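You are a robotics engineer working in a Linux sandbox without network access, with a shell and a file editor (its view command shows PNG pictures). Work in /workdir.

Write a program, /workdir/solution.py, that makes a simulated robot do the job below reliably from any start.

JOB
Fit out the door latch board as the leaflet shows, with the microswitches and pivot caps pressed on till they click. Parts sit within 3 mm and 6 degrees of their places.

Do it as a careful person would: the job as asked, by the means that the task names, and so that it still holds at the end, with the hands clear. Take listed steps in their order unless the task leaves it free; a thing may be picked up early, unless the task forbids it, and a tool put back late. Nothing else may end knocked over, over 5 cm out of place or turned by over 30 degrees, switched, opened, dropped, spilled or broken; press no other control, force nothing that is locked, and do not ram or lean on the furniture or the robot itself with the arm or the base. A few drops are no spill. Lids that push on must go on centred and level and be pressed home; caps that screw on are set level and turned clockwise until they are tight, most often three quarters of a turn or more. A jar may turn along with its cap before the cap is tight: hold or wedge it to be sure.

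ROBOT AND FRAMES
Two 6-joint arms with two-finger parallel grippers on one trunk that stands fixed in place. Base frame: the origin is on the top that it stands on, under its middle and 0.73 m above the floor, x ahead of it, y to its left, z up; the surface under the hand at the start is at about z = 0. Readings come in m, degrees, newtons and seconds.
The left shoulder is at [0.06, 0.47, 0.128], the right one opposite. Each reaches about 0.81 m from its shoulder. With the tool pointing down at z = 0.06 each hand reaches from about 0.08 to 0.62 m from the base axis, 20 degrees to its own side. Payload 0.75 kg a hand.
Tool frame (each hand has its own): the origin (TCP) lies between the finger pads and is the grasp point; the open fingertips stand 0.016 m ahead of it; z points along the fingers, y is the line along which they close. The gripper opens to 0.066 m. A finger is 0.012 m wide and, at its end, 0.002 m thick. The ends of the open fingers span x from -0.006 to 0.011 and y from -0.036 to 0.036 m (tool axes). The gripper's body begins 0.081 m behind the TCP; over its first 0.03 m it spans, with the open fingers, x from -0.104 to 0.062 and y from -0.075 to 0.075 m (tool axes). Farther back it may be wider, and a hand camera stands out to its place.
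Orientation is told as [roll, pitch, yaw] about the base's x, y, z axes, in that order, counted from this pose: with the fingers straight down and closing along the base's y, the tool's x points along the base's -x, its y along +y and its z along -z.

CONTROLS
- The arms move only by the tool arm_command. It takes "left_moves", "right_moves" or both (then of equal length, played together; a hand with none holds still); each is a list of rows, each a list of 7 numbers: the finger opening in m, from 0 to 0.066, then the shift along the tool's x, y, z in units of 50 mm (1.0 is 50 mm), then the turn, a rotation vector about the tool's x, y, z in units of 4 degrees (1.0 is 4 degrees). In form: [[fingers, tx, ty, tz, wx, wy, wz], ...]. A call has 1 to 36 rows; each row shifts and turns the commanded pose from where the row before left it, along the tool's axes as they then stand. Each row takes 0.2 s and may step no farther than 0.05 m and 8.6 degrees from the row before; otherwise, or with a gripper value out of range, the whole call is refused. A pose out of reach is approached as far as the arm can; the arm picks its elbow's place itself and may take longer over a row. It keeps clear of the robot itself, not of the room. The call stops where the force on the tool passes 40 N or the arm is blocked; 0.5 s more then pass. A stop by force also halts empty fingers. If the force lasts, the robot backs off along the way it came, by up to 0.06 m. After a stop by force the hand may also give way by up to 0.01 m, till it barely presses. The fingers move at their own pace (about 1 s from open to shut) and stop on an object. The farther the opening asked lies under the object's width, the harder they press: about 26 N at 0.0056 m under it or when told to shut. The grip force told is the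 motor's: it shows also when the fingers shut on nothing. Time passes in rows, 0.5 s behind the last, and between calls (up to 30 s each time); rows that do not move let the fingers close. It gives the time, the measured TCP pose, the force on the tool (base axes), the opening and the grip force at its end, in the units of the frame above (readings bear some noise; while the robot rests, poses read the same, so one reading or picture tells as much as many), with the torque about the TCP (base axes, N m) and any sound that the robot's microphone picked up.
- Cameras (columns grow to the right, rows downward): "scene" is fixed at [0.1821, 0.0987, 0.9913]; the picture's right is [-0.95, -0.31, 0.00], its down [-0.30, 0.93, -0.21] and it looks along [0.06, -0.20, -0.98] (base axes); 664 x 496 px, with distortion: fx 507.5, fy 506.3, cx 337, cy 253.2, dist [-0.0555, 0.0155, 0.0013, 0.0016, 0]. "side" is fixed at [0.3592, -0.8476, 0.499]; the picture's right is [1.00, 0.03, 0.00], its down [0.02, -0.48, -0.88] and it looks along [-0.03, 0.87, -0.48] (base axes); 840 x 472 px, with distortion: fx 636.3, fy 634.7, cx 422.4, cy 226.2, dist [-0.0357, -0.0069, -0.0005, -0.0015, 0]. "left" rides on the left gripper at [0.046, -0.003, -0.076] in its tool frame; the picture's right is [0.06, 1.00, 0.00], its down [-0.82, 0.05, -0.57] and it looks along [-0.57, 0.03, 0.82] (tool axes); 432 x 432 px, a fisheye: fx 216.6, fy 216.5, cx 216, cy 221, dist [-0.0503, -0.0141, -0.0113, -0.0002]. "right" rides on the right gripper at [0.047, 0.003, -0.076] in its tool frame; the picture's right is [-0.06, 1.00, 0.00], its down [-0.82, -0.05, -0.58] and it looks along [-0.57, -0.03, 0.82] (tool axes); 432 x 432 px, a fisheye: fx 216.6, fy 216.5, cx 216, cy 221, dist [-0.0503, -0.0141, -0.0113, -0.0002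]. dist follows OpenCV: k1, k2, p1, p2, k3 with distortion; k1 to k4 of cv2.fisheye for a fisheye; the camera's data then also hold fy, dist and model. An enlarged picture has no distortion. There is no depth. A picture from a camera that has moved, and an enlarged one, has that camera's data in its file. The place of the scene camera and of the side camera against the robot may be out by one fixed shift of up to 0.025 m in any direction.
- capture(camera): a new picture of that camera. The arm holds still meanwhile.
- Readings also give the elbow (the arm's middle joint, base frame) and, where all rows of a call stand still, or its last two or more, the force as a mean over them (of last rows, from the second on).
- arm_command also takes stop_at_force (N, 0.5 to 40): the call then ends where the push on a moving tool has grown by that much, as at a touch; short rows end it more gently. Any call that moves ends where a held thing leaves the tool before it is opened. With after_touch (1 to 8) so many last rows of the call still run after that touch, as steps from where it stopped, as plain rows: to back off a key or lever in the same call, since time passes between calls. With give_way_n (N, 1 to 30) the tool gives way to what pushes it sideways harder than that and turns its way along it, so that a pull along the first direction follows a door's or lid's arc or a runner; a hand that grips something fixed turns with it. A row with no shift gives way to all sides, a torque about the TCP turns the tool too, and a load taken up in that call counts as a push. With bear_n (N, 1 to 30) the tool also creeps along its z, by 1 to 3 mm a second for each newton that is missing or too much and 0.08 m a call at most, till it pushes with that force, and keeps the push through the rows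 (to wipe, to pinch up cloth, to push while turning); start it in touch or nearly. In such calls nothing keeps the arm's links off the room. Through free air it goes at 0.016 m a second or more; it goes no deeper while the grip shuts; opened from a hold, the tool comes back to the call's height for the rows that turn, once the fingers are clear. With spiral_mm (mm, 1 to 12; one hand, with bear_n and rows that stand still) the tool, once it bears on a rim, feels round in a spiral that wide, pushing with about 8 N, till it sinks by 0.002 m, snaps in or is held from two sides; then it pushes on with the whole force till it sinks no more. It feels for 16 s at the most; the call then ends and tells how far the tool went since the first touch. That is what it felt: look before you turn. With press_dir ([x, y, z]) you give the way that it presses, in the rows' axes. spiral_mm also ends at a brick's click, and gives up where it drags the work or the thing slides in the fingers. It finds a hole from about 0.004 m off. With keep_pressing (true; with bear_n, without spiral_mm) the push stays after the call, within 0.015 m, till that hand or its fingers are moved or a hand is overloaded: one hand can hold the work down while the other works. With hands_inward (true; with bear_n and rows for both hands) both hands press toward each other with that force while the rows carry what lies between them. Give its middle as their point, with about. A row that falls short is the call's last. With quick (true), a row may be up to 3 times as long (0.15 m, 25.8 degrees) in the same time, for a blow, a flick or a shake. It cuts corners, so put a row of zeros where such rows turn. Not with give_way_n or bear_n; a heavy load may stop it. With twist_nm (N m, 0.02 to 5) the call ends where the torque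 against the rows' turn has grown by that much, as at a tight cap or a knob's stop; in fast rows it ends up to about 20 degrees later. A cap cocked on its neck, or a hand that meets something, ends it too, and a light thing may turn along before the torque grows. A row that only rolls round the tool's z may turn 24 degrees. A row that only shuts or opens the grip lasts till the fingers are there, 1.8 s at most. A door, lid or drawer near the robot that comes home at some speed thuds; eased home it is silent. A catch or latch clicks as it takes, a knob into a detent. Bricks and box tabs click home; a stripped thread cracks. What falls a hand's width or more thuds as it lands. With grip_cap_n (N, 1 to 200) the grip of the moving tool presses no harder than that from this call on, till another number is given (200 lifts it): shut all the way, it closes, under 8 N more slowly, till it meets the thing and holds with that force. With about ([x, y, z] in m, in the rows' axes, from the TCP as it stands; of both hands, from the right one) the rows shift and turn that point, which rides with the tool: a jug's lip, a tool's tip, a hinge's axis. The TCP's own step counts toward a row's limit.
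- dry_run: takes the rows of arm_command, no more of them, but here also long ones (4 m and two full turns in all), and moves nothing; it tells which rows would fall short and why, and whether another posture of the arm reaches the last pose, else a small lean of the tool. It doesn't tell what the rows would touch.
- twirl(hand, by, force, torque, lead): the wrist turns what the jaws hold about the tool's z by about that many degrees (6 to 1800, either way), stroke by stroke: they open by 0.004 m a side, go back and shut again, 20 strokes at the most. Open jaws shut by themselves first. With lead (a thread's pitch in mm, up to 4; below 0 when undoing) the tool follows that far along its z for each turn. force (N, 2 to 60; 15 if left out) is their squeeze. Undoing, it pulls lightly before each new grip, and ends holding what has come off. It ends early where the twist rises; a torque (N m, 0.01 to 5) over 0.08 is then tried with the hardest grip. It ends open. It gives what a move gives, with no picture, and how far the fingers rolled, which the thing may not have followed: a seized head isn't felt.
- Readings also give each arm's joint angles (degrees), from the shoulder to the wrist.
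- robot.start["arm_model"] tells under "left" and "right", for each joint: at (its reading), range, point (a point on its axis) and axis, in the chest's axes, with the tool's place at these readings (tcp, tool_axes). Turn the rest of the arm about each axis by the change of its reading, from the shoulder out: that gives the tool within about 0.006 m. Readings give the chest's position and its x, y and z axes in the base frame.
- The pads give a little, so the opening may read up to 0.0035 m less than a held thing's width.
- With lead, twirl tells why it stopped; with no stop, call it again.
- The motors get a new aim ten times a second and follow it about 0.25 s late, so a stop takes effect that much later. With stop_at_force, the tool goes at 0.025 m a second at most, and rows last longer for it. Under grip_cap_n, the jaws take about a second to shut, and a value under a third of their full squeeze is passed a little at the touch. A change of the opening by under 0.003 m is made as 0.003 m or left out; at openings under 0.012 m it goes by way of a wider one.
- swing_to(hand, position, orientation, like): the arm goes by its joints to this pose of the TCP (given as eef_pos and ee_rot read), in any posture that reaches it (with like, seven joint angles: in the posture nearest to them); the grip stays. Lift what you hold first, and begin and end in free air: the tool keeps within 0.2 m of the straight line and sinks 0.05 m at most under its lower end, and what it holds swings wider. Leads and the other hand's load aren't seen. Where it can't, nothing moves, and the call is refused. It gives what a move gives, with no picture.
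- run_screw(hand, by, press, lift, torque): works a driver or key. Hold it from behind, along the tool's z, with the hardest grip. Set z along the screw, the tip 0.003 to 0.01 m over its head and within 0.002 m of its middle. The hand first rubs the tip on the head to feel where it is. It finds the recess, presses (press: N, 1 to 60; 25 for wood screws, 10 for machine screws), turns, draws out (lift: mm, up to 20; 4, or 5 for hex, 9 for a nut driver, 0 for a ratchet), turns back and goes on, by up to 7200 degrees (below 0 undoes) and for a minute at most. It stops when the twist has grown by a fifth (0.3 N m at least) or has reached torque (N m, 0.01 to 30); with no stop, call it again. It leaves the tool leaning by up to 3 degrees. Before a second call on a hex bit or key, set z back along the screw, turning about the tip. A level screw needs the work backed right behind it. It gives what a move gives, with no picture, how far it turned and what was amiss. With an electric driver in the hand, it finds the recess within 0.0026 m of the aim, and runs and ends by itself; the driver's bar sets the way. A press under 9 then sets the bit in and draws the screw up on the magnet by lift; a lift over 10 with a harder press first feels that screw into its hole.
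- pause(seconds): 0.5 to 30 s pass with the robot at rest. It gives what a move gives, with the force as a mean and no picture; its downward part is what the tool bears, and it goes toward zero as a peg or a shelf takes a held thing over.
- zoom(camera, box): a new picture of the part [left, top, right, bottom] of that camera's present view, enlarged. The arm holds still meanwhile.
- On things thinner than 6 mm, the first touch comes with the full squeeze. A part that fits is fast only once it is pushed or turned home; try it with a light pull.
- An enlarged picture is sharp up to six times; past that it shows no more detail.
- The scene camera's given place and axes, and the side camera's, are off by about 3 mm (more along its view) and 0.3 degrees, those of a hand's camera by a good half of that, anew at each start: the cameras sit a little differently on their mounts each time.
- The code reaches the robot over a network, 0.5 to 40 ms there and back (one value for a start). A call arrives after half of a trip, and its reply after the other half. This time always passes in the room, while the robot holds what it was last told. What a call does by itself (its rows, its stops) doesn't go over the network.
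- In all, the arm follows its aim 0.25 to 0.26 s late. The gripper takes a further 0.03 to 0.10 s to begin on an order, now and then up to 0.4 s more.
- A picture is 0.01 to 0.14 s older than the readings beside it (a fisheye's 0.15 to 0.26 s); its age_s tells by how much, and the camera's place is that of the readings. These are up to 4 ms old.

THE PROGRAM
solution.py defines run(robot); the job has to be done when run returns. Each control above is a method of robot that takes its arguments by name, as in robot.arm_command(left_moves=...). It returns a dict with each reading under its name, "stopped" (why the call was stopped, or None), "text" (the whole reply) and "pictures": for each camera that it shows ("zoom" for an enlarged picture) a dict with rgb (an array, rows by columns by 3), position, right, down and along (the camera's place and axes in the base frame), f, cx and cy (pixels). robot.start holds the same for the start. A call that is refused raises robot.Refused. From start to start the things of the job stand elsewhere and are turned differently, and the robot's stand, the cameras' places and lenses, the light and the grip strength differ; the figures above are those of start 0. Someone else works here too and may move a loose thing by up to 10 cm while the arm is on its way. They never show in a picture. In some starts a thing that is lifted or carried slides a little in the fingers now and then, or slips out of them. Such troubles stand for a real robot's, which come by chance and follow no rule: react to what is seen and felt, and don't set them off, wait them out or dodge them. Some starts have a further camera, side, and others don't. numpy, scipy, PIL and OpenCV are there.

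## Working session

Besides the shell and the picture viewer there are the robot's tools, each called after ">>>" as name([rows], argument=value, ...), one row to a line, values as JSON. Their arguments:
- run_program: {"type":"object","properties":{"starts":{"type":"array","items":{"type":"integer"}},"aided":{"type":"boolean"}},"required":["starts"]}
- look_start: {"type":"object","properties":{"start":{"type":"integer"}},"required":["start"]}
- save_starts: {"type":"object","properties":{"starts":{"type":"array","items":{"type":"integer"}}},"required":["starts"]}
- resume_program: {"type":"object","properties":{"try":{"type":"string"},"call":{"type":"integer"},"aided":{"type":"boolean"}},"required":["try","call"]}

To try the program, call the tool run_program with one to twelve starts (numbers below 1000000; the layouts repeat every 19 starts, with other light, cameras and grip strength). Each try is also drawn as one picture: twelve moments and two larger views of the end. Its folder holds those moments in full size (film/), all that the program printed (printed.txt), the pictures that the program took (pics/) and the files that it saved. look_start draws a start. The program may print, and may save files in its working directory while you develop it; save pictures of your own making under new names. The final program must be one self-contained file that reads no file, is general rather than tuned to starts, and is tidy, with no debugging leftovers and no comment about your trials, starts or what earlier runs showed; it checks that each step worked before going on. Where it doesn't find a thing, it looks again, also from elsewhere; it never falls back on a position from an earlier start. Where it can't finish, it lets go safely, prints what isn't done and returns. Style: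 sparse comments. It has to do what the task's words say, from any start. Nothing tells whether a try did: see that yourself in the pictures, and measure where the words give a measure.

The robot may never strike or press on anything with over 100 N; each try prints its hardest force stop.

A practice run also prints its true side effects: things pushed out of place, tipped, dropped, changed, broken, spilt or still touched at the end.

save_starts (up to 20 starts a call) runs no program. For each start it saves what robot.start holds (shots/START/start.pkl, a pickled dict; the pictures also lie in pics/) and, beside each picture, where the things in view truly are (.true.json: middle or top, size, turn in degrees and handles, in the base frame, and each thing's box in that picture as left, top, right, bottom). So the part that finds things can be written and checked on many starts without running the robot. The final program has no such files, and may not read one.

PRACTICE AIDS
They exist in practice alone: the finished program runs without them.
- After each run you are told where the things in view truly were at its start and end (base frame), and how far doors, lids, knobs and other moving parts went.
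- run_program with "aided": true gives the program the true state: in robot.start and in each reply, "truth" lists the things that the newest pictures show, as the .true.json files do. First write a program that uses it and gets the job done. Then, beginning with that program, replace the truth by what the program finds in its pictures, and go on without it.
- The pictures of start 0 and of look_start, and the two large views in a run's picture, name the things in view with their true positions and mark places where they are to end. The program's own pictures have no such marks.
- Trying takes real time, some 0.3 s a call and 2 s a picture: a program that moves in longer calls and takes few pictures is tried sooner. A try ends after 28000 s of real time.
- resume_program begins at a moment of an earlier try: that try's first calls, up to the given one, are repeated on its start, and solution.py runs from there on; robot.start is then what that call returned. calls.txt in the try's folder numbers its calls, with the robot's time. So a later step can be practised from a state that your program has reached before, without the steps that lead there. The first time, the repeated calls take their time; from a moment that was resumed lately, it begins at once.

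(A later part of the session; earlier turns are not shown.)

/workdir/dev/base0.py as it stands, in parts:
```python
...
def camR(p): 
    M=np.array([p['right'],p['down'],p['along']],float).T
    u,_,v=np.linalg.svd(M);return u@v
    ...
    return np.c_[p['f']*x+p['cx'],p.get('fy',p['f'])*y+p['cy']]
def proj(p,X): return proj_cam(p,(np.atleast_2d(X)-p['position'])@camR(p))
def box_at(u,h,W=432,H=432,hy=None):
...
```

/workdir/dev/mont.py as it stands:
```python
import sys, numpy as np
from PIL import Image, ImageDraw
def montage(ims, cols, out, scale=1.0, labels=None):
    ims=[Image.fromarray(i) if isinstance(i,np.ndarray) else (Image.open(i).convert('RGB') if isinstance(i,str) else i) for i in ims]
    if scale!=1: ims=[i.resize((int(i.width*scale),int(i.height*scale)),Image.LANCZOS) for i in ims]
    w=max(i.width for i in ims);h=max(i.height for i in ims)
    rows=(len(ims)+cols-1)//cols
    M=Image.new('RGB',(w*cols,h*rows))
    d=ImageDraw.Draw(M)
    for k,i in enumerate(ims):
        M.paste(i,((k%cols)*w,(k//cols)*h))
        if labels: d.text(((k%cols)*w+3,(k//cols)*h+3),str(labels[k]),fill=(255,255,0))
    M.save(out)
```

View /workdir/v/a.png

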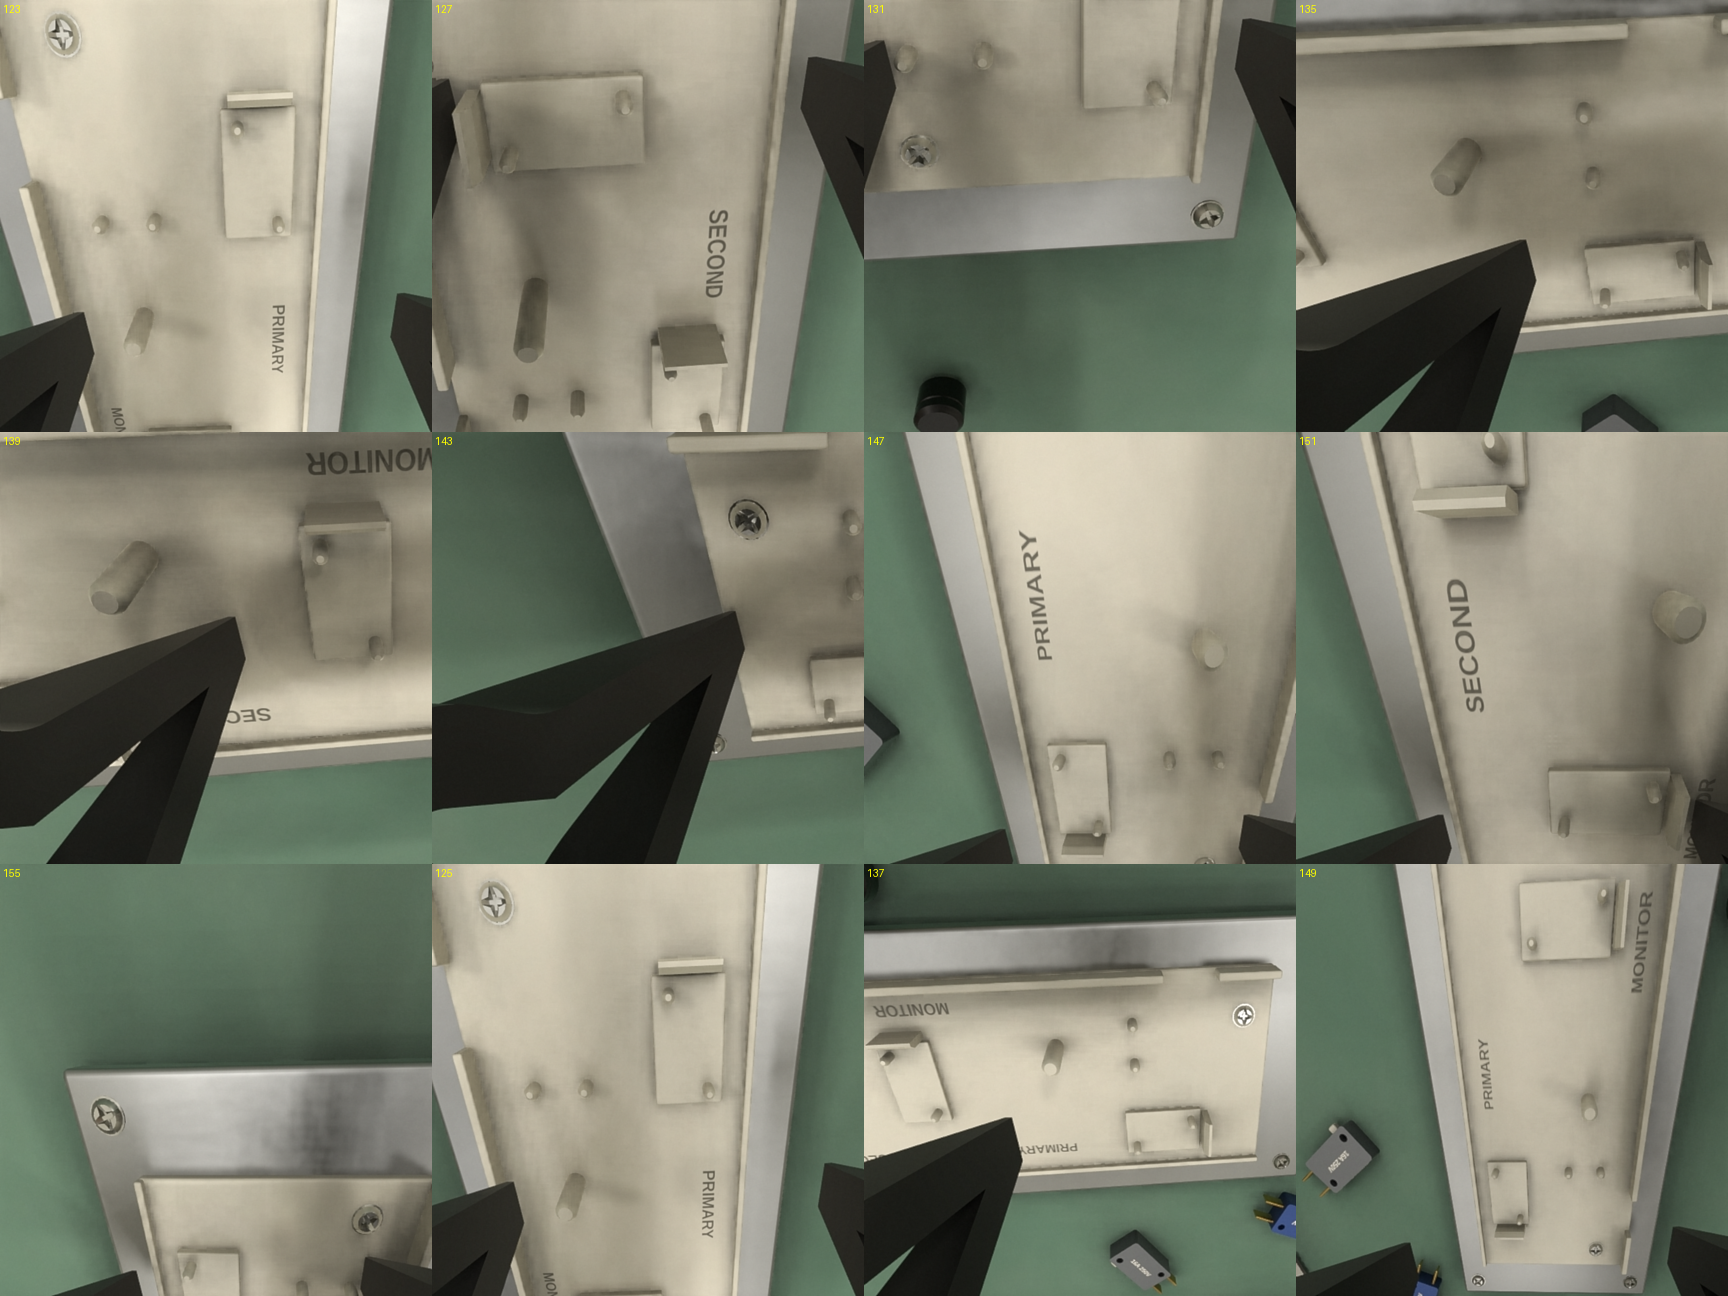

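View /workdir/v/b.png

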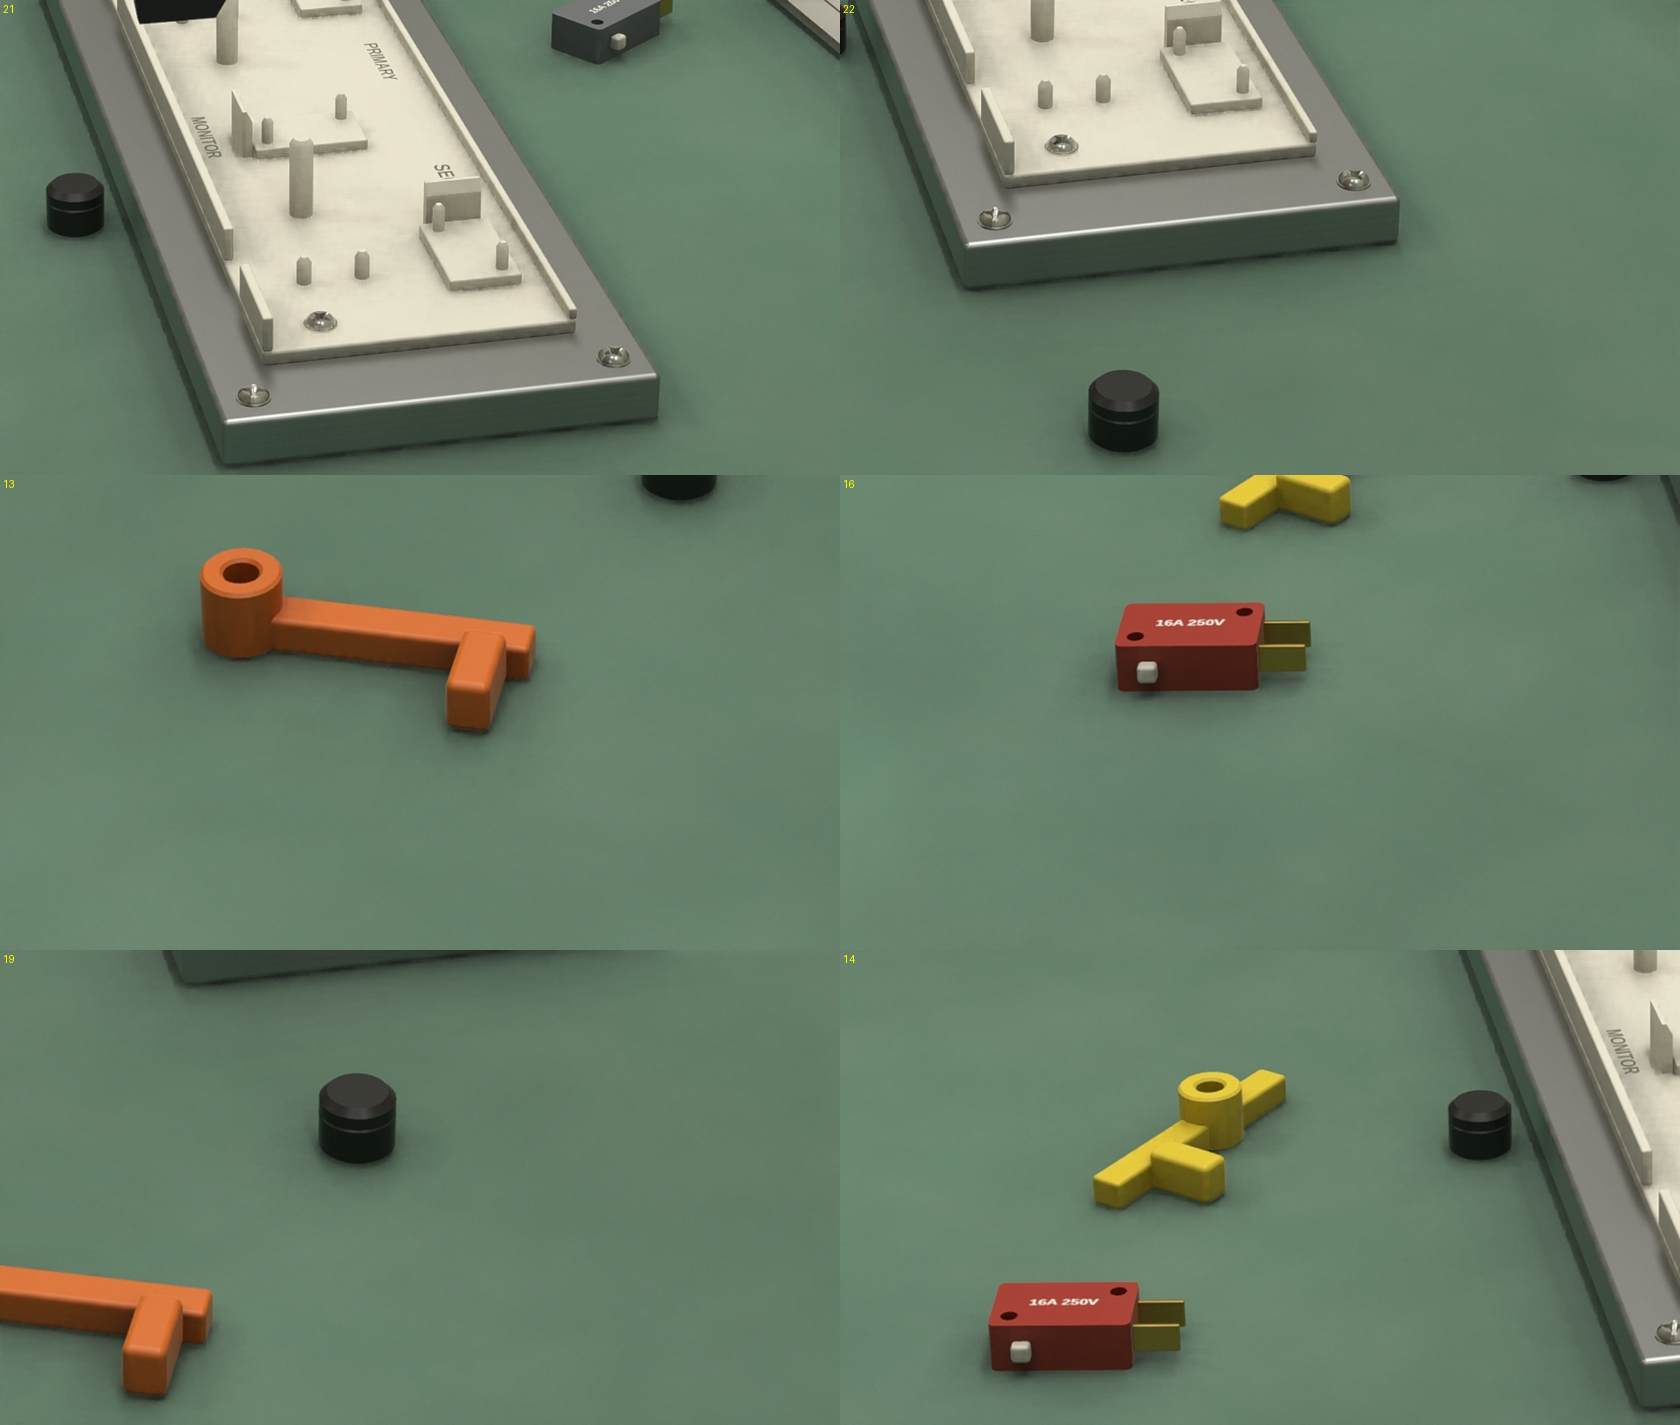

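```bash
cd /workdir; python3 - <<'EOF'
import sys,pickle
sys.path.insert(0,'dev')
from mont import *
from base0 import *
D=pickle.load(open('runs/005_start15/D.pkl','rb'))
P=pickle.load(open('runs/004_start15/P.pkl','rb'))
def back(p,u,z):
    d=camR(p)@[(u[0]-p['cx'])/p['f'],(u[1]-p['cy'])/p['f'],1];o=np.array(p['position']);return o+d*(z-o[2])/d[2]
p=P['board']
print('cap',back(p,(402,355),0.012))
C=np.array([back(p,u,0.010) for u in [(16,231),(573,51),(642,243),(68,434)]]);print(C*1000,np.linalg.norm(C-np.roll(C,1,0),axis=1))
c=C.mean(0);ex=(C[1]+C[2]-C[0]-C[3]);ex/=np.linalg.norm(ex);ey=np.cross([0,0,1],ex);print(c,np.degrees(np.arctan2(ex[1],ex[0])))
s=6
xs=np.arange(-140*s,140*s)/s;ys=-np.arange(-55*s,55*s)/s
X,Y=np.meshgrid(xs,ys)
W=c*[1,1,0]+X.reshape(-1,1)*ex/1000+Y.reshape(-1,1)*ey/1000+[0,0,0.013]
acc=np.zeros(X.shape+(3,));w=np.zeros(X.shape+(1,))
for d in D[:13]:
    if d['tag']=='board':
        q=d['pic'];u=proj(q,W).reshape(X.shape+(2,)).astype(np.float32)
        m=((u[...,0]>0)&(u[...,0]<662)&(u[...,1]>0)&(u[...,1]<496))[...,None]*q['f']**6
        acc+=m*cv2.remap(q['rgb'],u[...,0],u[...,1],cv2.INTER_CUBIC);w+=m
im=(acc/np.maximum(w,1e-9)).astype(np.uint8)
for x in range(-130,131,10):
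    cv2.line(im,((x+140)*s,0),((x+140)*s,20),(255,255,0));cv2.putText(im,str(x),((x+140)*s-12,32),0,0.4,(255,255,0))
for y in range(-50,51,10):
    cv2.line(im,(0,(55-y)*s),(20,(55-y)*s),(255,255,0));cv2.putText(im,str(y),(22,(55-y)*s+4),0,0.4,(255,255,0))
Image.fromarray(im).save('v/a.png')
EOF
```

```text
cap [ 0.28108233 -0.03852315  0.012     ]
[[ 399.29722988  119.20807662   10.        ]
 [ 399.62226223 -162.80068205   10.        ]
 [ 296.19511913 -163.06636992   10.        ]
 [ 296.33830008  119.31715289   10.        ]] [0.10295899 0.28200895 0.10342748 0.28238356]
[ 0.34786323 -0.02183546  0.01      ] -89.98153887385148
```

View /workdir/v/a.png

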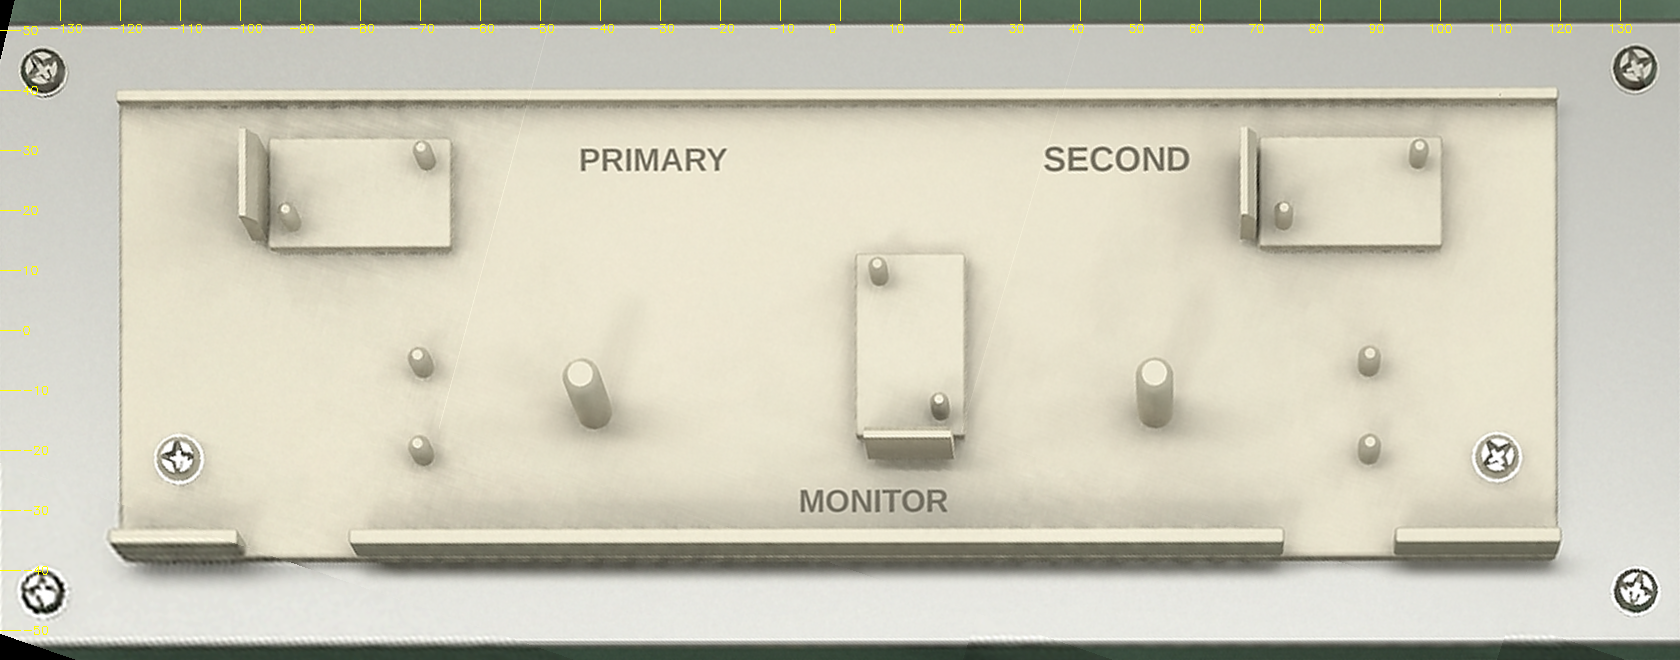

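```bash
cd /workdir; mkdir -p src; cat > src/a_geom.py <<'EOF'
"""Fits out the door latch board: three microswitches, two latch levers, two pivot caps.

Lengths are in mm. Poses are 4 x 4 matrices. Parts and board are found by fitting their
edges to pictures; every fine move is judged in the hand camera's own frame.
"""
import itertools

import cv2
import numpy as np
from scipy.optimize import least_squares
from scipy.spatial import ConvexHull
from scipy.spatial.transform import Rotation

norm = np.linalg.norm
UP = np.array([0.0, 0.0, 1.0])


# ---------------------------------------------------------------- poses

def pose(p=(0, 0, 0), R=None):
    T = np.eye(4)
    T[:3, 3] = p
    if R is not None:
        T[:3, :3] = R
    return T


def rot(degrees):
    return Rotation.from_rotvec(np.asarray(degrees, float), degrees=True).as_matrix()


def flat(x, y, z=0.0, yaw=0.0):
    return pose((x, y, z), rot([0, 0, yaw]))


def inv(T):
    return pose(-T[:3, :3].T @ T[:3, 3], T[:3, :3].T)


def nudge(d):
    return pose(d[:3], rot(d[3:]))


def twist(T):
    return np.r_[T[:3, 3], Rotation.from_matrix(T[:3, :3]).as_rotvec(degrees=True)]


def apply(T, X):
    return np.asarray(X, float) @ T[:3, :3].T + T[:3, 3]


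def yaw_of(T):
    return np.degrees(np.arctan2(T[1, 0], T[0, 0]))


def tilt_of(T):
    return np.degrees(np.arccos(np.clip(T[2, 2], -1, 1)))


def wrap(degrees):
    return (degrees + 180) % 360 - 180


def unit(v):
    return v / (norm(v, axis=-1, keepdims=True) + 1e-12)


# ---------------------------------------------------------------- shapes

def box(x0, x1, y0, y1, z0, z1, r=0.0):
    if r == 0:
        return np.array(list(itertools.product((x0, x1), (y0, y1), (z0, z1))), float)
    arc = [(np.cos(a), np.sin(a)) for a in np.radians([0, 22.5, 45, 67.5, 90])]
    octant = np.array([d for c, s in arc[:-1] for d in ((c, s, 0), (0, c, s), (s, 0, c))])
    signs = box(-1, 1, -1, 1, -1, 1)
    core = box(x0 + r, x1 - r, y0 + r, y1 - r, z0 + r, z1 - r)
    return (core[:, None] + r * signs[:, None] * octant).reshape(-1, 3)


def ring(x, y, z, r, n=32):
    a = np.arange(n) * 2 * np.pi / n
    return np.c_[x + r * np.cos(a), y + r * np.sin(a), np.full(n, float(z))]


def lathe(x, y, profile, n=32):
    return np.vstack([ring(x, y, z, r, n) for r, z in profile])


def slab(hx, hy, r, z0, z1):
    a = np.radians(np.linspace(0, 90, 6))
    corner = np.c_[hx - r + r * np.cos(a), hy - r + r * np.sin(a)]
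    outline = np.vstack([corner * s for s in ((1, 1), (-1, 1), (-1, -1), (1, -1))])
    return np.vstack([np.c_[outline, np.full(len(outline), float(z))] for z in (z0, z1)])


class Shape:
    """Convex solids, and closed marks (outline, normal) on their faces."""

    def __init__(self, solids, marks=(), spacing=1.0):
        self.solids = solids
        self.vertices = np.vstack(list(solids) + [m for m, _ in marks])
        self.planes, edges, first = [], [], 0
        for k, V in enumerate(solids):
            hull = ConvexHull(V)
            self.planes.append(np.unique(hull.equations.round(5), axis=0))
            normals = hull.equations[:, :3]
            for a, (corners, neighbours) in enumerate(zip(hull.simplices, hull.neighbors)):
                for c, b in enumerate(neighbours):
                    bend = normals[a] @ normals[b]
                    if a < b and bend < 0.9999:
                        i, j = np.delete(corners, c) + first
                        edges.append((i, j, k, bend < 0.88, *normals[a], *normals[b]))
            first += len(V)
        for outline, normal in marks:
            n = len(outline)
            edges += [(first + i, first + (i + 1) % n, -1, True, *normal, *normal) for i in range(n)]
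            first += n
        edges = np.array(edges, float)
        ends = edges[:, :2].astype(int)
        length = norm(self.vertices[ends[:, 1]] - self.vertices[ends[:, 0]], axis=1)
        count = np.floor(length / spacing + (np.arange(len(ends)) * 0.618) % 1).astype(int)
        which = np.repeat(np.arange(len(ends)), count)
        self.ends = ends[which]
        self.along = np.concatenate([(np.arange(n) + 0.5) / n for n in count if n])[:, None]
        A, B = self.vertices[self.ends[:, 0]], self.vertices[self.ends[:, 1]]
        self.points, self.tangents = A + self.along * (B - A), unit(B - A)
        self.owner, self.sharp = edges[which, 2].astype(int), edges[which, 3] > 0
        self.normals = edges[which, 4:].reshape(-1, 2, 3)
        corners = np.vstack(solids)
        self.centre = (corners.min(0) + corners.max(0)) / 2
        self.radius = norm(corners - self.centre, axis=1).max()

    def hides(self, X, eye, owner=None, grow=-0.02):
        """Which of the points X a solid hides from the eye."""
        hidden = np.zeros(len(X), bool)
        ray = unit(eye - X)
        for k, (V, planes) in enumerate(zip(self.solids, self.planes)):
            middle = V.mean(0)
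            near = norm(np.cross(middle - X, ray), axis=1) < norm(V - middle, axis=1).max() + abs(grow)
            near = np.flatnonzero(near & ~hidden & (True if owner is None else owner != k))
            out = X[near] @ planes[:, :3].T + planes[:, 3] - grow
            rate = ray[near] @ planes[:, :3].T
            t = -out / np.where(np.abs(rate) < 1e-9, 1e-9, rate)
            enter = np.where(rate < 0, t, 0).max(1, initial=0)
            leave = np.where(rate >= 0, t, np.inf).min(1, initial=np.inf)
            hidden[near] = (leave > enter + 0.05) & (enter < norm(eye - X[near], axis=1))
        return hidden

    def visible(self, eye):
        facing = np.einsum('nij,nj->ni', self.normals, eye - self.points) > 0
        i = np.flatnonzero((facing[:, 0] != facing[:, 1]) | (self.sharp & facing[:, 0]))
        return i[~self.hides(self.points[i], eye, self.owner[i])]
EOF
cat > src/c_view.py <<'EOF'


# ---------------------------------------------------------------- pictures and edge fitting

class View:
    def __init__(self, picture):
        self.rgb = np.asarray(picture['rgb'])
        self.h, self.w = self.rgb.shape[:2]
        u, _, vt = np.linalg.svd(np.array([picture[k] for k in ('right', 'down', 'along')], float).T)
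        self.T = pose(1000 * np.asarray(picture['position'], float), u @ vt)
        self.f = np.array([picture['f'], picture.get('fy', picture['f'])], float)
        self.c = np.array([picture['cx'], picture['cy']], float) + PIXEL_ORIGIN
        self.dist = picture.get('dist')
        self.fisheye = picture.get('model') == 'fisheye'
        self.image = cv2.GaussianBlur(self.rgb.astype(np.float32), (0, 0), 0.7)
        self.blocked = np.zeros((self.h, self.w), bool)

    def project(self, X):
        """Pixels of points given in the camera's frame."""
        X = np.atleast_2d(X)
        if self.fisheye:
            r = np.hypot(X[:, 0], X[:, 1]) + 1e-9
            a = np.minimum(np.arctan2(r, X[:, 2]), 1.25)
            bent = a * (1 + sum(k * a ** (2 * i + 2) for i, k in enumerate(self.dist)))
            return X[:, :2] * (bent / r)[:, None] * self.f + self.c
        x, y = (X[:, :2] / np.maximum(X[:, 2:], 1e-3)).T
        if self.dist is not None:
            k1, k2, p1, p2, k3 = self.dist
            r2 = np.minimum(x * x + y * y, 1.5)
            g = 1 + r2 * (k1 + r2 * (k2 + r2 * k3))
            x, y = (x * g + 2 * p1 * x * y + p2 * (r2 + 2 * x * x),
                    y * g + 2 * p2 * x * y + p1 * (r2 + 2 * y * y))
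        return np.c_[x, y] * self.f + self.c

    def inside(self, uv, margin=3):
        ok = (uv >= margin).all(1) & (uv < (self.w - 1 - margin, self.h - 1 - margin)).all(1)
        if self.fisheye:
            ok &= norm(uv - (self.w / 2, self.h / 2), axis=1) < self.w / 2 - 10
        return ok

    def clear(self, uv, margin=3):
        ok = self.inside(uv, margin)
        x, y = np.rint(uv[ok]).astype(int).T
        ok[ok] = ~self.blocked[y, x]
        return ok

    def sample(self, uv, image=None):
        image = self.image if image is None else image
        grid = uv.reshape(len(uv), -1, 2).astype(np.float32)
        out = cv2.remap(image, grid[..., 0], grid[..., 1], cv2.INTER_LINEAR, borderMode=cv2.BORDER_REPLICATE)
        return out.reshape(uv.shape[:-1] + image.shape[2:])

    def outline(self, shape, T, others=()):
        """Visible edge points of a shape posed at T in the camera's frame: index, pixel, normal."""
        i = shape.visible(inv(T)[:3, 3])
        X = apply(T, shape.points[i])
        uv = self.project(X)
        step = self.project(X + 0.05 * shape.tangents[i] @ T[:3, :3].T) - uv
        ok = self.clear(uv) & (X[:, 2] > 5) & (norm(step, axis=1) > 0.015 * self.f[0] / norm(X, axis=1))
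        for other, To, grow in others:
            ok[ok] = ~other.hides(apply(inv(To), X[ok]), inv(To)[:3, 3], grow=grow)
        return i[ok], uv[ok], unit(step[ok])[:, ::-1] * (1, -1)

    def edges(self, uv, normal, reach):
        """Offsets and strengths of the colour steps along each normal."""
        s = np.arange(-reach - 1.5, reach + 1.6, 0.5)
        side = np.array([-1.0, 0.0, 1.0])[:, None] * (normal[:, ::-1] * (1, -1))[:, None, None]
        line = self.sample(uv[:, None, None] + s[:, None, None] * normal[:, None, None] + side).mean(2)
        g = norm(line[:, 4:] - line[:, :-4], axis=2) / np.sqrt(line[:, 2:-2].mean(2) / 128 + 0.1)
        a, b, c = g[:, :-2], g[:, 1:-1], g[:, 2:]
        peak = (b > a) & (b >= c)
        offset = s[3:-3] + 0.25 * (a - c) / np.where(peak, a - 2 * b + c, -1)
        return offset, np.where(peak, b, 0)


def match(offset, strength, shift, width):
    """The likeliest edge for each model point: its offset, and a weight."""
    firm = strength ** 2 / (strength ** 2 + EDGE_CONTRAST ** 2)
    score = firm * np.sqrt(strength) / (1 + ((offset - shift[:, None]) / width) ** 2)
    best = (np.arange(len(offset)), score.argmax(1))
    return offset[best], firm[best]


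class Fit:
    def __init__(self, T, quality=0.0, count=0, information=None):
        self.T, self.quality, self.count, self.information = T, quality, count, information


def fit_shape(shape, views, T, spread, reaches=(8, 5, 3, 2), others=(), prior=None):
    """Refines the pose T of a shape in pictures taken from one place.

    spread tells how far T (or prior) may be out, along and about the shape's own axes.
    """
    prior = T if prior is None else prior
    stiff = np.diag(1 / np.asarray(spread, float) ** 2)
    H = stiff
    for reach in reaches:
        found = []
        for view in views:
            i, uv, normal = view.outline(shape, T, others)
            if len(i):
                found.append((view, shape.points[i], uv, normal, *view.edges(uv, normal, reach)))
        if not found:
            return Fit(T)
        for width in np.geomspace(reach / 2, max(reach / 5, 0.6), 4):
            H, b, good, count = stiff.copy(), -stiff @ twist(inv(prior) @ T), 0.0, 0
            for view, P, uv, normal, offset, strength in found:
                def shift(d):
                    return ((view.project(apply(T @ nudge(d), P)) - uv) * normal).sum(1)
                now = shift(np.zeros(6))
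                J = np.array([shift(d) - now for d in 0.01 * np.eye(6)]).T / 0.01
                hit, firm = match(offset, strength, now, width)
                miss = hit - now
                weight = firm / (1 + (miss / width) ** 2) ** 2 / (3 * width) ** 2
                H += J.T @ (J * weight[:, None])
                b += J.T @ (weight * miss)
                good += (firm * (np.abs(miss) < 1.2)).sum()
                count += len(P)
            T = T @ nudge(np.linalg.solve(H, b))
    return Fit(T, good / count, count, H - stiff)


def search_shape(shape, view, starts, span, others=(), keep=3):
    """Slides each start pose over the picture by up to span pixels; gives the best as (score, pose)."""
    cell = max(1.0, span / 20)
    small = cv2.resize(cv2.GaussianBlur(view.image, (0, 0), 0.5 * cell), None, fx=1 / cell, fy=1 / cell)
    gx, gy = (cv2.Sobel(small, cv2.CV_32F, *d) / 4 for d in ((1, 0), (0, 1)))
    light = np.sqrt(small.mean(2) / 128 + 0.1)
    n = int(span / cell)
    maps = []
    for a in np.arange(12) * np.pi / 12:
        g = norm(gx * np.cos(a) + gy * np.sin(a), axis=2) / light
        across = norm(gy * np.cos(a) - gx * np.sin(a), axis=2) / light
        g = np.maximum(g - 1.5 * across, 0)
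        maps.append(np.pad(g / (g + 2 * EDGE_CONTRAST), n + 2).astype(np.float32))
    windows = np.lib.stride_tricks.sliding_window_view(np.array(maps), (2 * n + 1, 2 * n + 1), (1, 2))
    results = []
    for T in starts:
        i, uv, normal = view.outline(shape, T, others)
        if len(i) < 12:
            continue
        some = slice(None, None, len(i) // 400 + 1)
        x, y = np.rint((uv[some] + 0.5) / cell + 1.5).astype(int).T
        k = np.rint(np.arctan2(normal[some, 1], normal[some, 0]) * 12 / np.pi).astype(int) % 12
        score = windows[k, y, x].mean(0)
        dy, dx = np.array(np.unravel_index(score.argmax(), score.shape)) - n
        X = apply(T, shape.points[i].mean(0))
        J = np.array([view.project(apply(pose(R=rot(w)), X))[0] for w in np.eye(3)]) - view.project(X)
        results.append((score.max(), pose(R=rot(np.linalg.pinv(J.T) @ (cell * dx, cell * dy))) @ T))
    return sorted(results, key=lambda r: -r[0])[:keep]


def spun(T, centre, angles):
    """T turned about the line of sight to a point of the shape."""
    return [pose(R=rot(a * unit(apply(T, centre)))) @ T for a in angles]
EOF
cat > dev/core.py <<'EOF'
import glob,pickle,sys
PIXEL_ORIGIN=0.0
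EDGE_CONTRAST=8.0
for f in ['a_geom','c_view']: exec(open(f'/workdir/src/{f}.py').read())
from mont import montage
from PIL import Image
def draw(view,items,scale=2,dots=True):
    im=cv2.resize(view.rgb,None,fx=scale,fy=scale,interpolation=cv2.INTER_CUBIC)
    for it in items:
        shape,T=it[:2];col=it[2] if len(it)>2 else (255,0,0)
        i,uv,n=view.outline(shape,T,it[3] if len(it)>3 else ())
        for u in np.rint((uv+0.5)*scale-0.5).astype(int): im[u[1]:u[1]+1+(scale>1.5),u[0]:u[0]+1+(scale>1.5)]=col
    return im
EOF
cat > dev/shapes.py <<'EOF'
from core import *
BOARD0=dict(bx=140,by=51,bz=10,br=0.8,px0=-119,px1=118.5,py0=-37.8,py1=39.2,pz=13,pr=0.4,ry=37.2,rz=16,fy=-35,fz=23,g0=-98.5,g1=-80,g2=73,g3=92,
  s0x=-79,s0y=22.4,s1x=11.6,s1y=-3,s2x=84.5,s2y=22.4,padx=15,pady=9,padz=15,hx=11.1,hy=5.15,pinr=1.45,pinz=21,pinc=1,pint=0.9,
  w0=-17.6,w1=-15.4,w2=-16.8,wy=7.2,wz=25,wm=22.5,p0x=-40.4,p0y=-13.5,p1x=52.2,p1y=-13.5,postr=2.9,postz=33,postc=1.2,postt=1.9,
  t0x=-68.8,t1x=87.2,ty=7.3,tyc=-13.5,stopr=1.75,stopz=19,stopc=1,stopt=1,cx=131.5,cy=43,dx0=-109,dx1=108.5,dy=-21.3,scr=3.9,scz=2.4)
def board_solids(p):
    g=type('P',(),p)
    S=[box(-g.bx,g.bx,-g.by,g.by,0,g.bz,g.br),box(g.px0,g.px1,g.py0,g.py1,g.bz-1,g.pz,g.pr),box(g.px0,g.px1,g.ry,g.py1,g.pz-1,g.rz,g.pr)]
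    S+=[box(a,b,g.py0,g.fy,g.pz-1,g.fz,g.pr) for a,b in ((g.px0,g.g0),(g.g1,g.g2),(g.g3,g.px1))]
    for T in (flat(g.s0x,g.s0y),flat(g.s1x,g.s1y,0,90),flat(g.s2x,g.s2y)):
        S.append(apply(T,box(-g.padx,g.padx,-g.pady,g.pady,g.pz,g.padz)))
        S.append(apply(T,[(x,y,z) for y in (-g.wy,g.wy) for x,z in ((g.w0,g.pz),(g.w1,g.pz),(g.w1,g.wm),(g.w2,g.wz),(g.w0,g.wz))]))
        for s in (-1,1): S.append(apply(T,lathe(s*g.hx,s*g.hy,[(g.pinr,g.padz),(g.pinr,g.pinz-g.pinc),(g.pint,g.pinz)],24)))
    for x,y in ((g.p0x,g.p0y),(g.p1x,g.p1y)): S.append(lathe(x,y,[(g.postr,g.pz),(g.postr,g.postz-g.postc),(g.postt,g.postz)]))
    for x in (g.t0x,g.t1x):
        for s in (-1,1): S.append(lathe(x,g.tyc+s*g.ty,[(g.stopr,g.pz),(g.stopr,g.stopz-g.stopc),(g.stopt,g.stopz)],24))
    for x,y,z in [(a*g.cx,b*g.cy,g.bz) for a in (-1,1) for b in (-1,1)]+[(g.dx0,g.dy,g.pz),(g.dx1,g.dy,g.pz)]:
        S.append(lathe(x,y,[(g.scr*np.cos(a),z+g.scz*np.sin(a)) for a in np.radians([0,25,45,65,85])],24))
    return S,[]
SW0=dict(x=14,y=8,r=1.5,z=10.5,hx=11.1,hy=5.15,hr=1.55,t1=23.5,ty=4.2,tw=0.4,tz0=2.9,tz1=7.6,px0=-10,px1=-6.2,py=-11,pz0=3.4,pz1=7.2,pr=0.6)
def switch_solids(p):
    g=type('P',(),p)
    S=[slab(g.x,g.y,g.r,0,g.z)]+[box(g.x-1,g.t1,s*g.ty-g.tw,s*g.ty+g.tw,g.tz0,g.tz1) for s in (-1,1)]+[box(g.px0,g.px1,g.py,-g.y+1,g.pz0,g.pz1,g.pr)]
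    return S,[(ring(s*g.hx,s*g.hy,g.z,g.hr,24),UP) for s in (-1,1)]
OR0=dict(R=7,z=14,c=0.6,cz=0.6,hr=3.1,hc=3.9,hz=0.8,x0=-55,x1=-5,w=3.5,z0=0.01,z1=7,r=0.7,n0=-52,n1=-44.5,ny=21,nz=9,nr=1,nb=2.5)
YE0=dict(OR0,x0=-25,x1=40,n0=23,n1=30.5)
def lever_solids(p):
    g=type('P',(),p)
    S=[lathe(0,0,[(g.R,0),(g.R,g.z-g.cz),(g.R-g.c,g.z)],48),box(g.x0,g.x1,-g.w,g.w,g.z0,g.z1,g.r),box(g.n0,g.n1,g.nb,g.ny,g.z0,g.nz,g.nr)]
    return S,[(ring(0,0,g.z,g.hc),UP),(ring(0,0,g.z-0.01,g.hr),UP)][:1]
CAP0=dict(R=7.5,z=12,c=1.4,cz=1.6)
def cap_solids(p):
    g=type('P',(),p)
    return [lathe(0,0,[(g.R,0),(g.R,g.z-g.cz),(g.R-g.c,g.z)],48)],[]
EOF
cat > dev/t1.py <<'EOF'
from shapes import *
import time
D=pickle.load(open('runs/005_start15/D.pkl','rb'))
t=time.time();B=Shape(*board_solids(BOARD0),spacing=1.5);print(time.time()-t,len(B.points))
TB=flat(360,-30,0,-90)
ims=[];res={}
for i,d in enumerate(D):
    if d['tag']=='board' and d['side'] in('scene','side'):
        v=View(d['pic']);T=inv(v.T)@TB
        t=time.time()
        c=search_shape(B,v,[T],90)
        f=fit_shape(B,[v],c[0][1],[20,20,20,1,1,2],(12,8,5,3,2))
        print(i,d['side'],c[0][0],f.quality,f.count,twist(v.T@f.T).round(1),time.time()-t);res[i]=f.T
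        ims.append(draw(v,[(B,f.T)],1))
montage([ims[k] for k in (0,2,5,6)],2,'v/a.png')
ims=[]
for i,d in enumerate(D):
    if d['tag']=='board' and d['side']=='right':
        v=View(D[i-1]['pic']);T=inv(v.T)@TB
        t=time.time()
        c=search_shape(B,v,spun(T,B.centre,np.arange(-6,6.1,2)),40)
        f=fit_shape(B,[v],c[0][1],[20,20,20,5,5,5],(6,5,3,2))
        z=View(d['pic']);f2=fit_shape(B,[z],f.T,[1,1,1,.5,.5,.5],(6,5,3,2));res[i]=f2.T;res[i-1]=f.T
        print(i,d['side'],round(c[0][0],2),round(f.quality,2),round(f2.quality,2),f.count,twist(inv(v.T)@TB@inv(f.T)).round(1),round(time.time()-t,1))
        ims.append(draw(v,[(B,f.T)],1));ims.append(draw(z,[(B,f2.T)],1))
montage(ims[:6]+ims[12:18],4,'v/b.png')
pickle.dump(res,open('dev/res15.pkl','wb'))
EOF
python3 dev/t1.py
```

```text
0.07524943351745605 19364
8 scene 0.44103667 0.59717715 1000 [ 3.451e+02 -2.210e+01  8.200e+00  0.000e+00  1.000e-01 -8.990e+01] 0.12703609466552734
9 scene 0.4298734 0.6016648 949 [ 3.46e+02 -2.20e+01  5.70e+00  3.00e-01 -3.00e-01 -8.99e+01] 0.10830926895141602
10 scene 0.4377912 0.69322675 637 [346.1 -22.2   4.9  -1.1   0.4 -90. ] 0.09437966346740723
11 scene 0.50993145 0.75145996 1841 [ 3.449e+02 -2.200e+01  9.000e+00  0.000e+00  1.000e-01 -8.990e+01] 0.14821410179138184
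20 side 0.4519875 0.4689662 1537 [ 3.464e+02 -2.990e+01  1.800e+01 -2.000e-01  9.000e-01 -8.990e+01] 0.14978551864624023
21 side 0.3965859 0.5597024 1256 [ 3.463e+02 -2.980e+01  1.830e+01 -2.000e-01  9.000e-01 -8.990e+01] 0.1243894100189209
22 side 0.38707745 0.5361154 652 [345.3 -26.6  21.4   1.4   2.6 -89.2] 0.09965682029724121
23 side 0.4206944 0.6133642 1771 [343.8 -38.9  21.3   0.8  -0.4 -90. ] 0.14307904243469238
123 right 0.49 0.81 0.51 1749 [ 4.2 -1.1 -0.3 -1.3 -0.7 -1.5] 0.2
125 right 0.49 0.81 0.53 1747 [ 4.1 -0.9 -0.5 -1.2 -0.7 -1.4] 0.2
127 right 0.4 0.77 0.47 1409 [ 2.3  0.8 -0.6 -0.9 -0.3 -1.3] 0.2
129 right 0.45 0.73 0.53 1198 [ 1.9 -0.4 -1.  -1.4  0.3 -1.3] 0.2
131 right 0.45 0.7 0.65 997 [ 2.3  0.8 -0.3 -1.  -0.5 -1.3] 0.2
133 right 0.45 0.79 0.64 1144 [ 2.4  0.6  0.2 -1.2  0.1 -1.2] 0.2
135 right 0.46 0.67 0.57 1612 [-1.9  3.1  0.5  0.1 -0.3 -1.2] 0.2
137 right 0.42 0.78 0.63 1981 [-1.3  5.4  0.1  0.6 -0.4 -1.1] 0.2
139 right 0.37 0.59 0.42 1872 [-3.   3.9  0.2  0.6 -0.1 -1.2] 0.2
141 right 0.39 0.68 0.58 1980 [-2.3  6.3  0.4  0.9 -0.3 -1.2] 0.2
143 right 0.38 0.64 0.62 1705 [-3.8  3.6  0.1  0.7 -0.1 -1.4] 0.2
145 right 0.43 0.75 0.75 1988 [-3.4  6.4 -0.3  1.2 -0.3 -1.1] 0.2
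147 right 0.45 0.75 0.5 916 [-6.6  0.4 -1.8  0.5  1.2 -0.2] 0.2
149 right 0.46 0.76 0.71 1194 [-6.9  0.2 -2.1  0.6  1.  -0.1] 0.2
151 right 0.41 0.69 0.39 1424 [-5.8  1.  -2.3  1.   1.1 -0.6] 0.2
153 right 0.43 0.79 0.64 1809 [-8.6 -1.4 -2.9  0.5  1.6  0.1] 0.2
155 right 0.4 0.66 0.25 1776 [-4.8  2.5 -1.2  1.1  0.9 -0.8] 0.2
157 right 0.44 0.77 0.56 1850 [-8.7 -3.6 -3.4  0.4  1.8  0.1] 0.2
```

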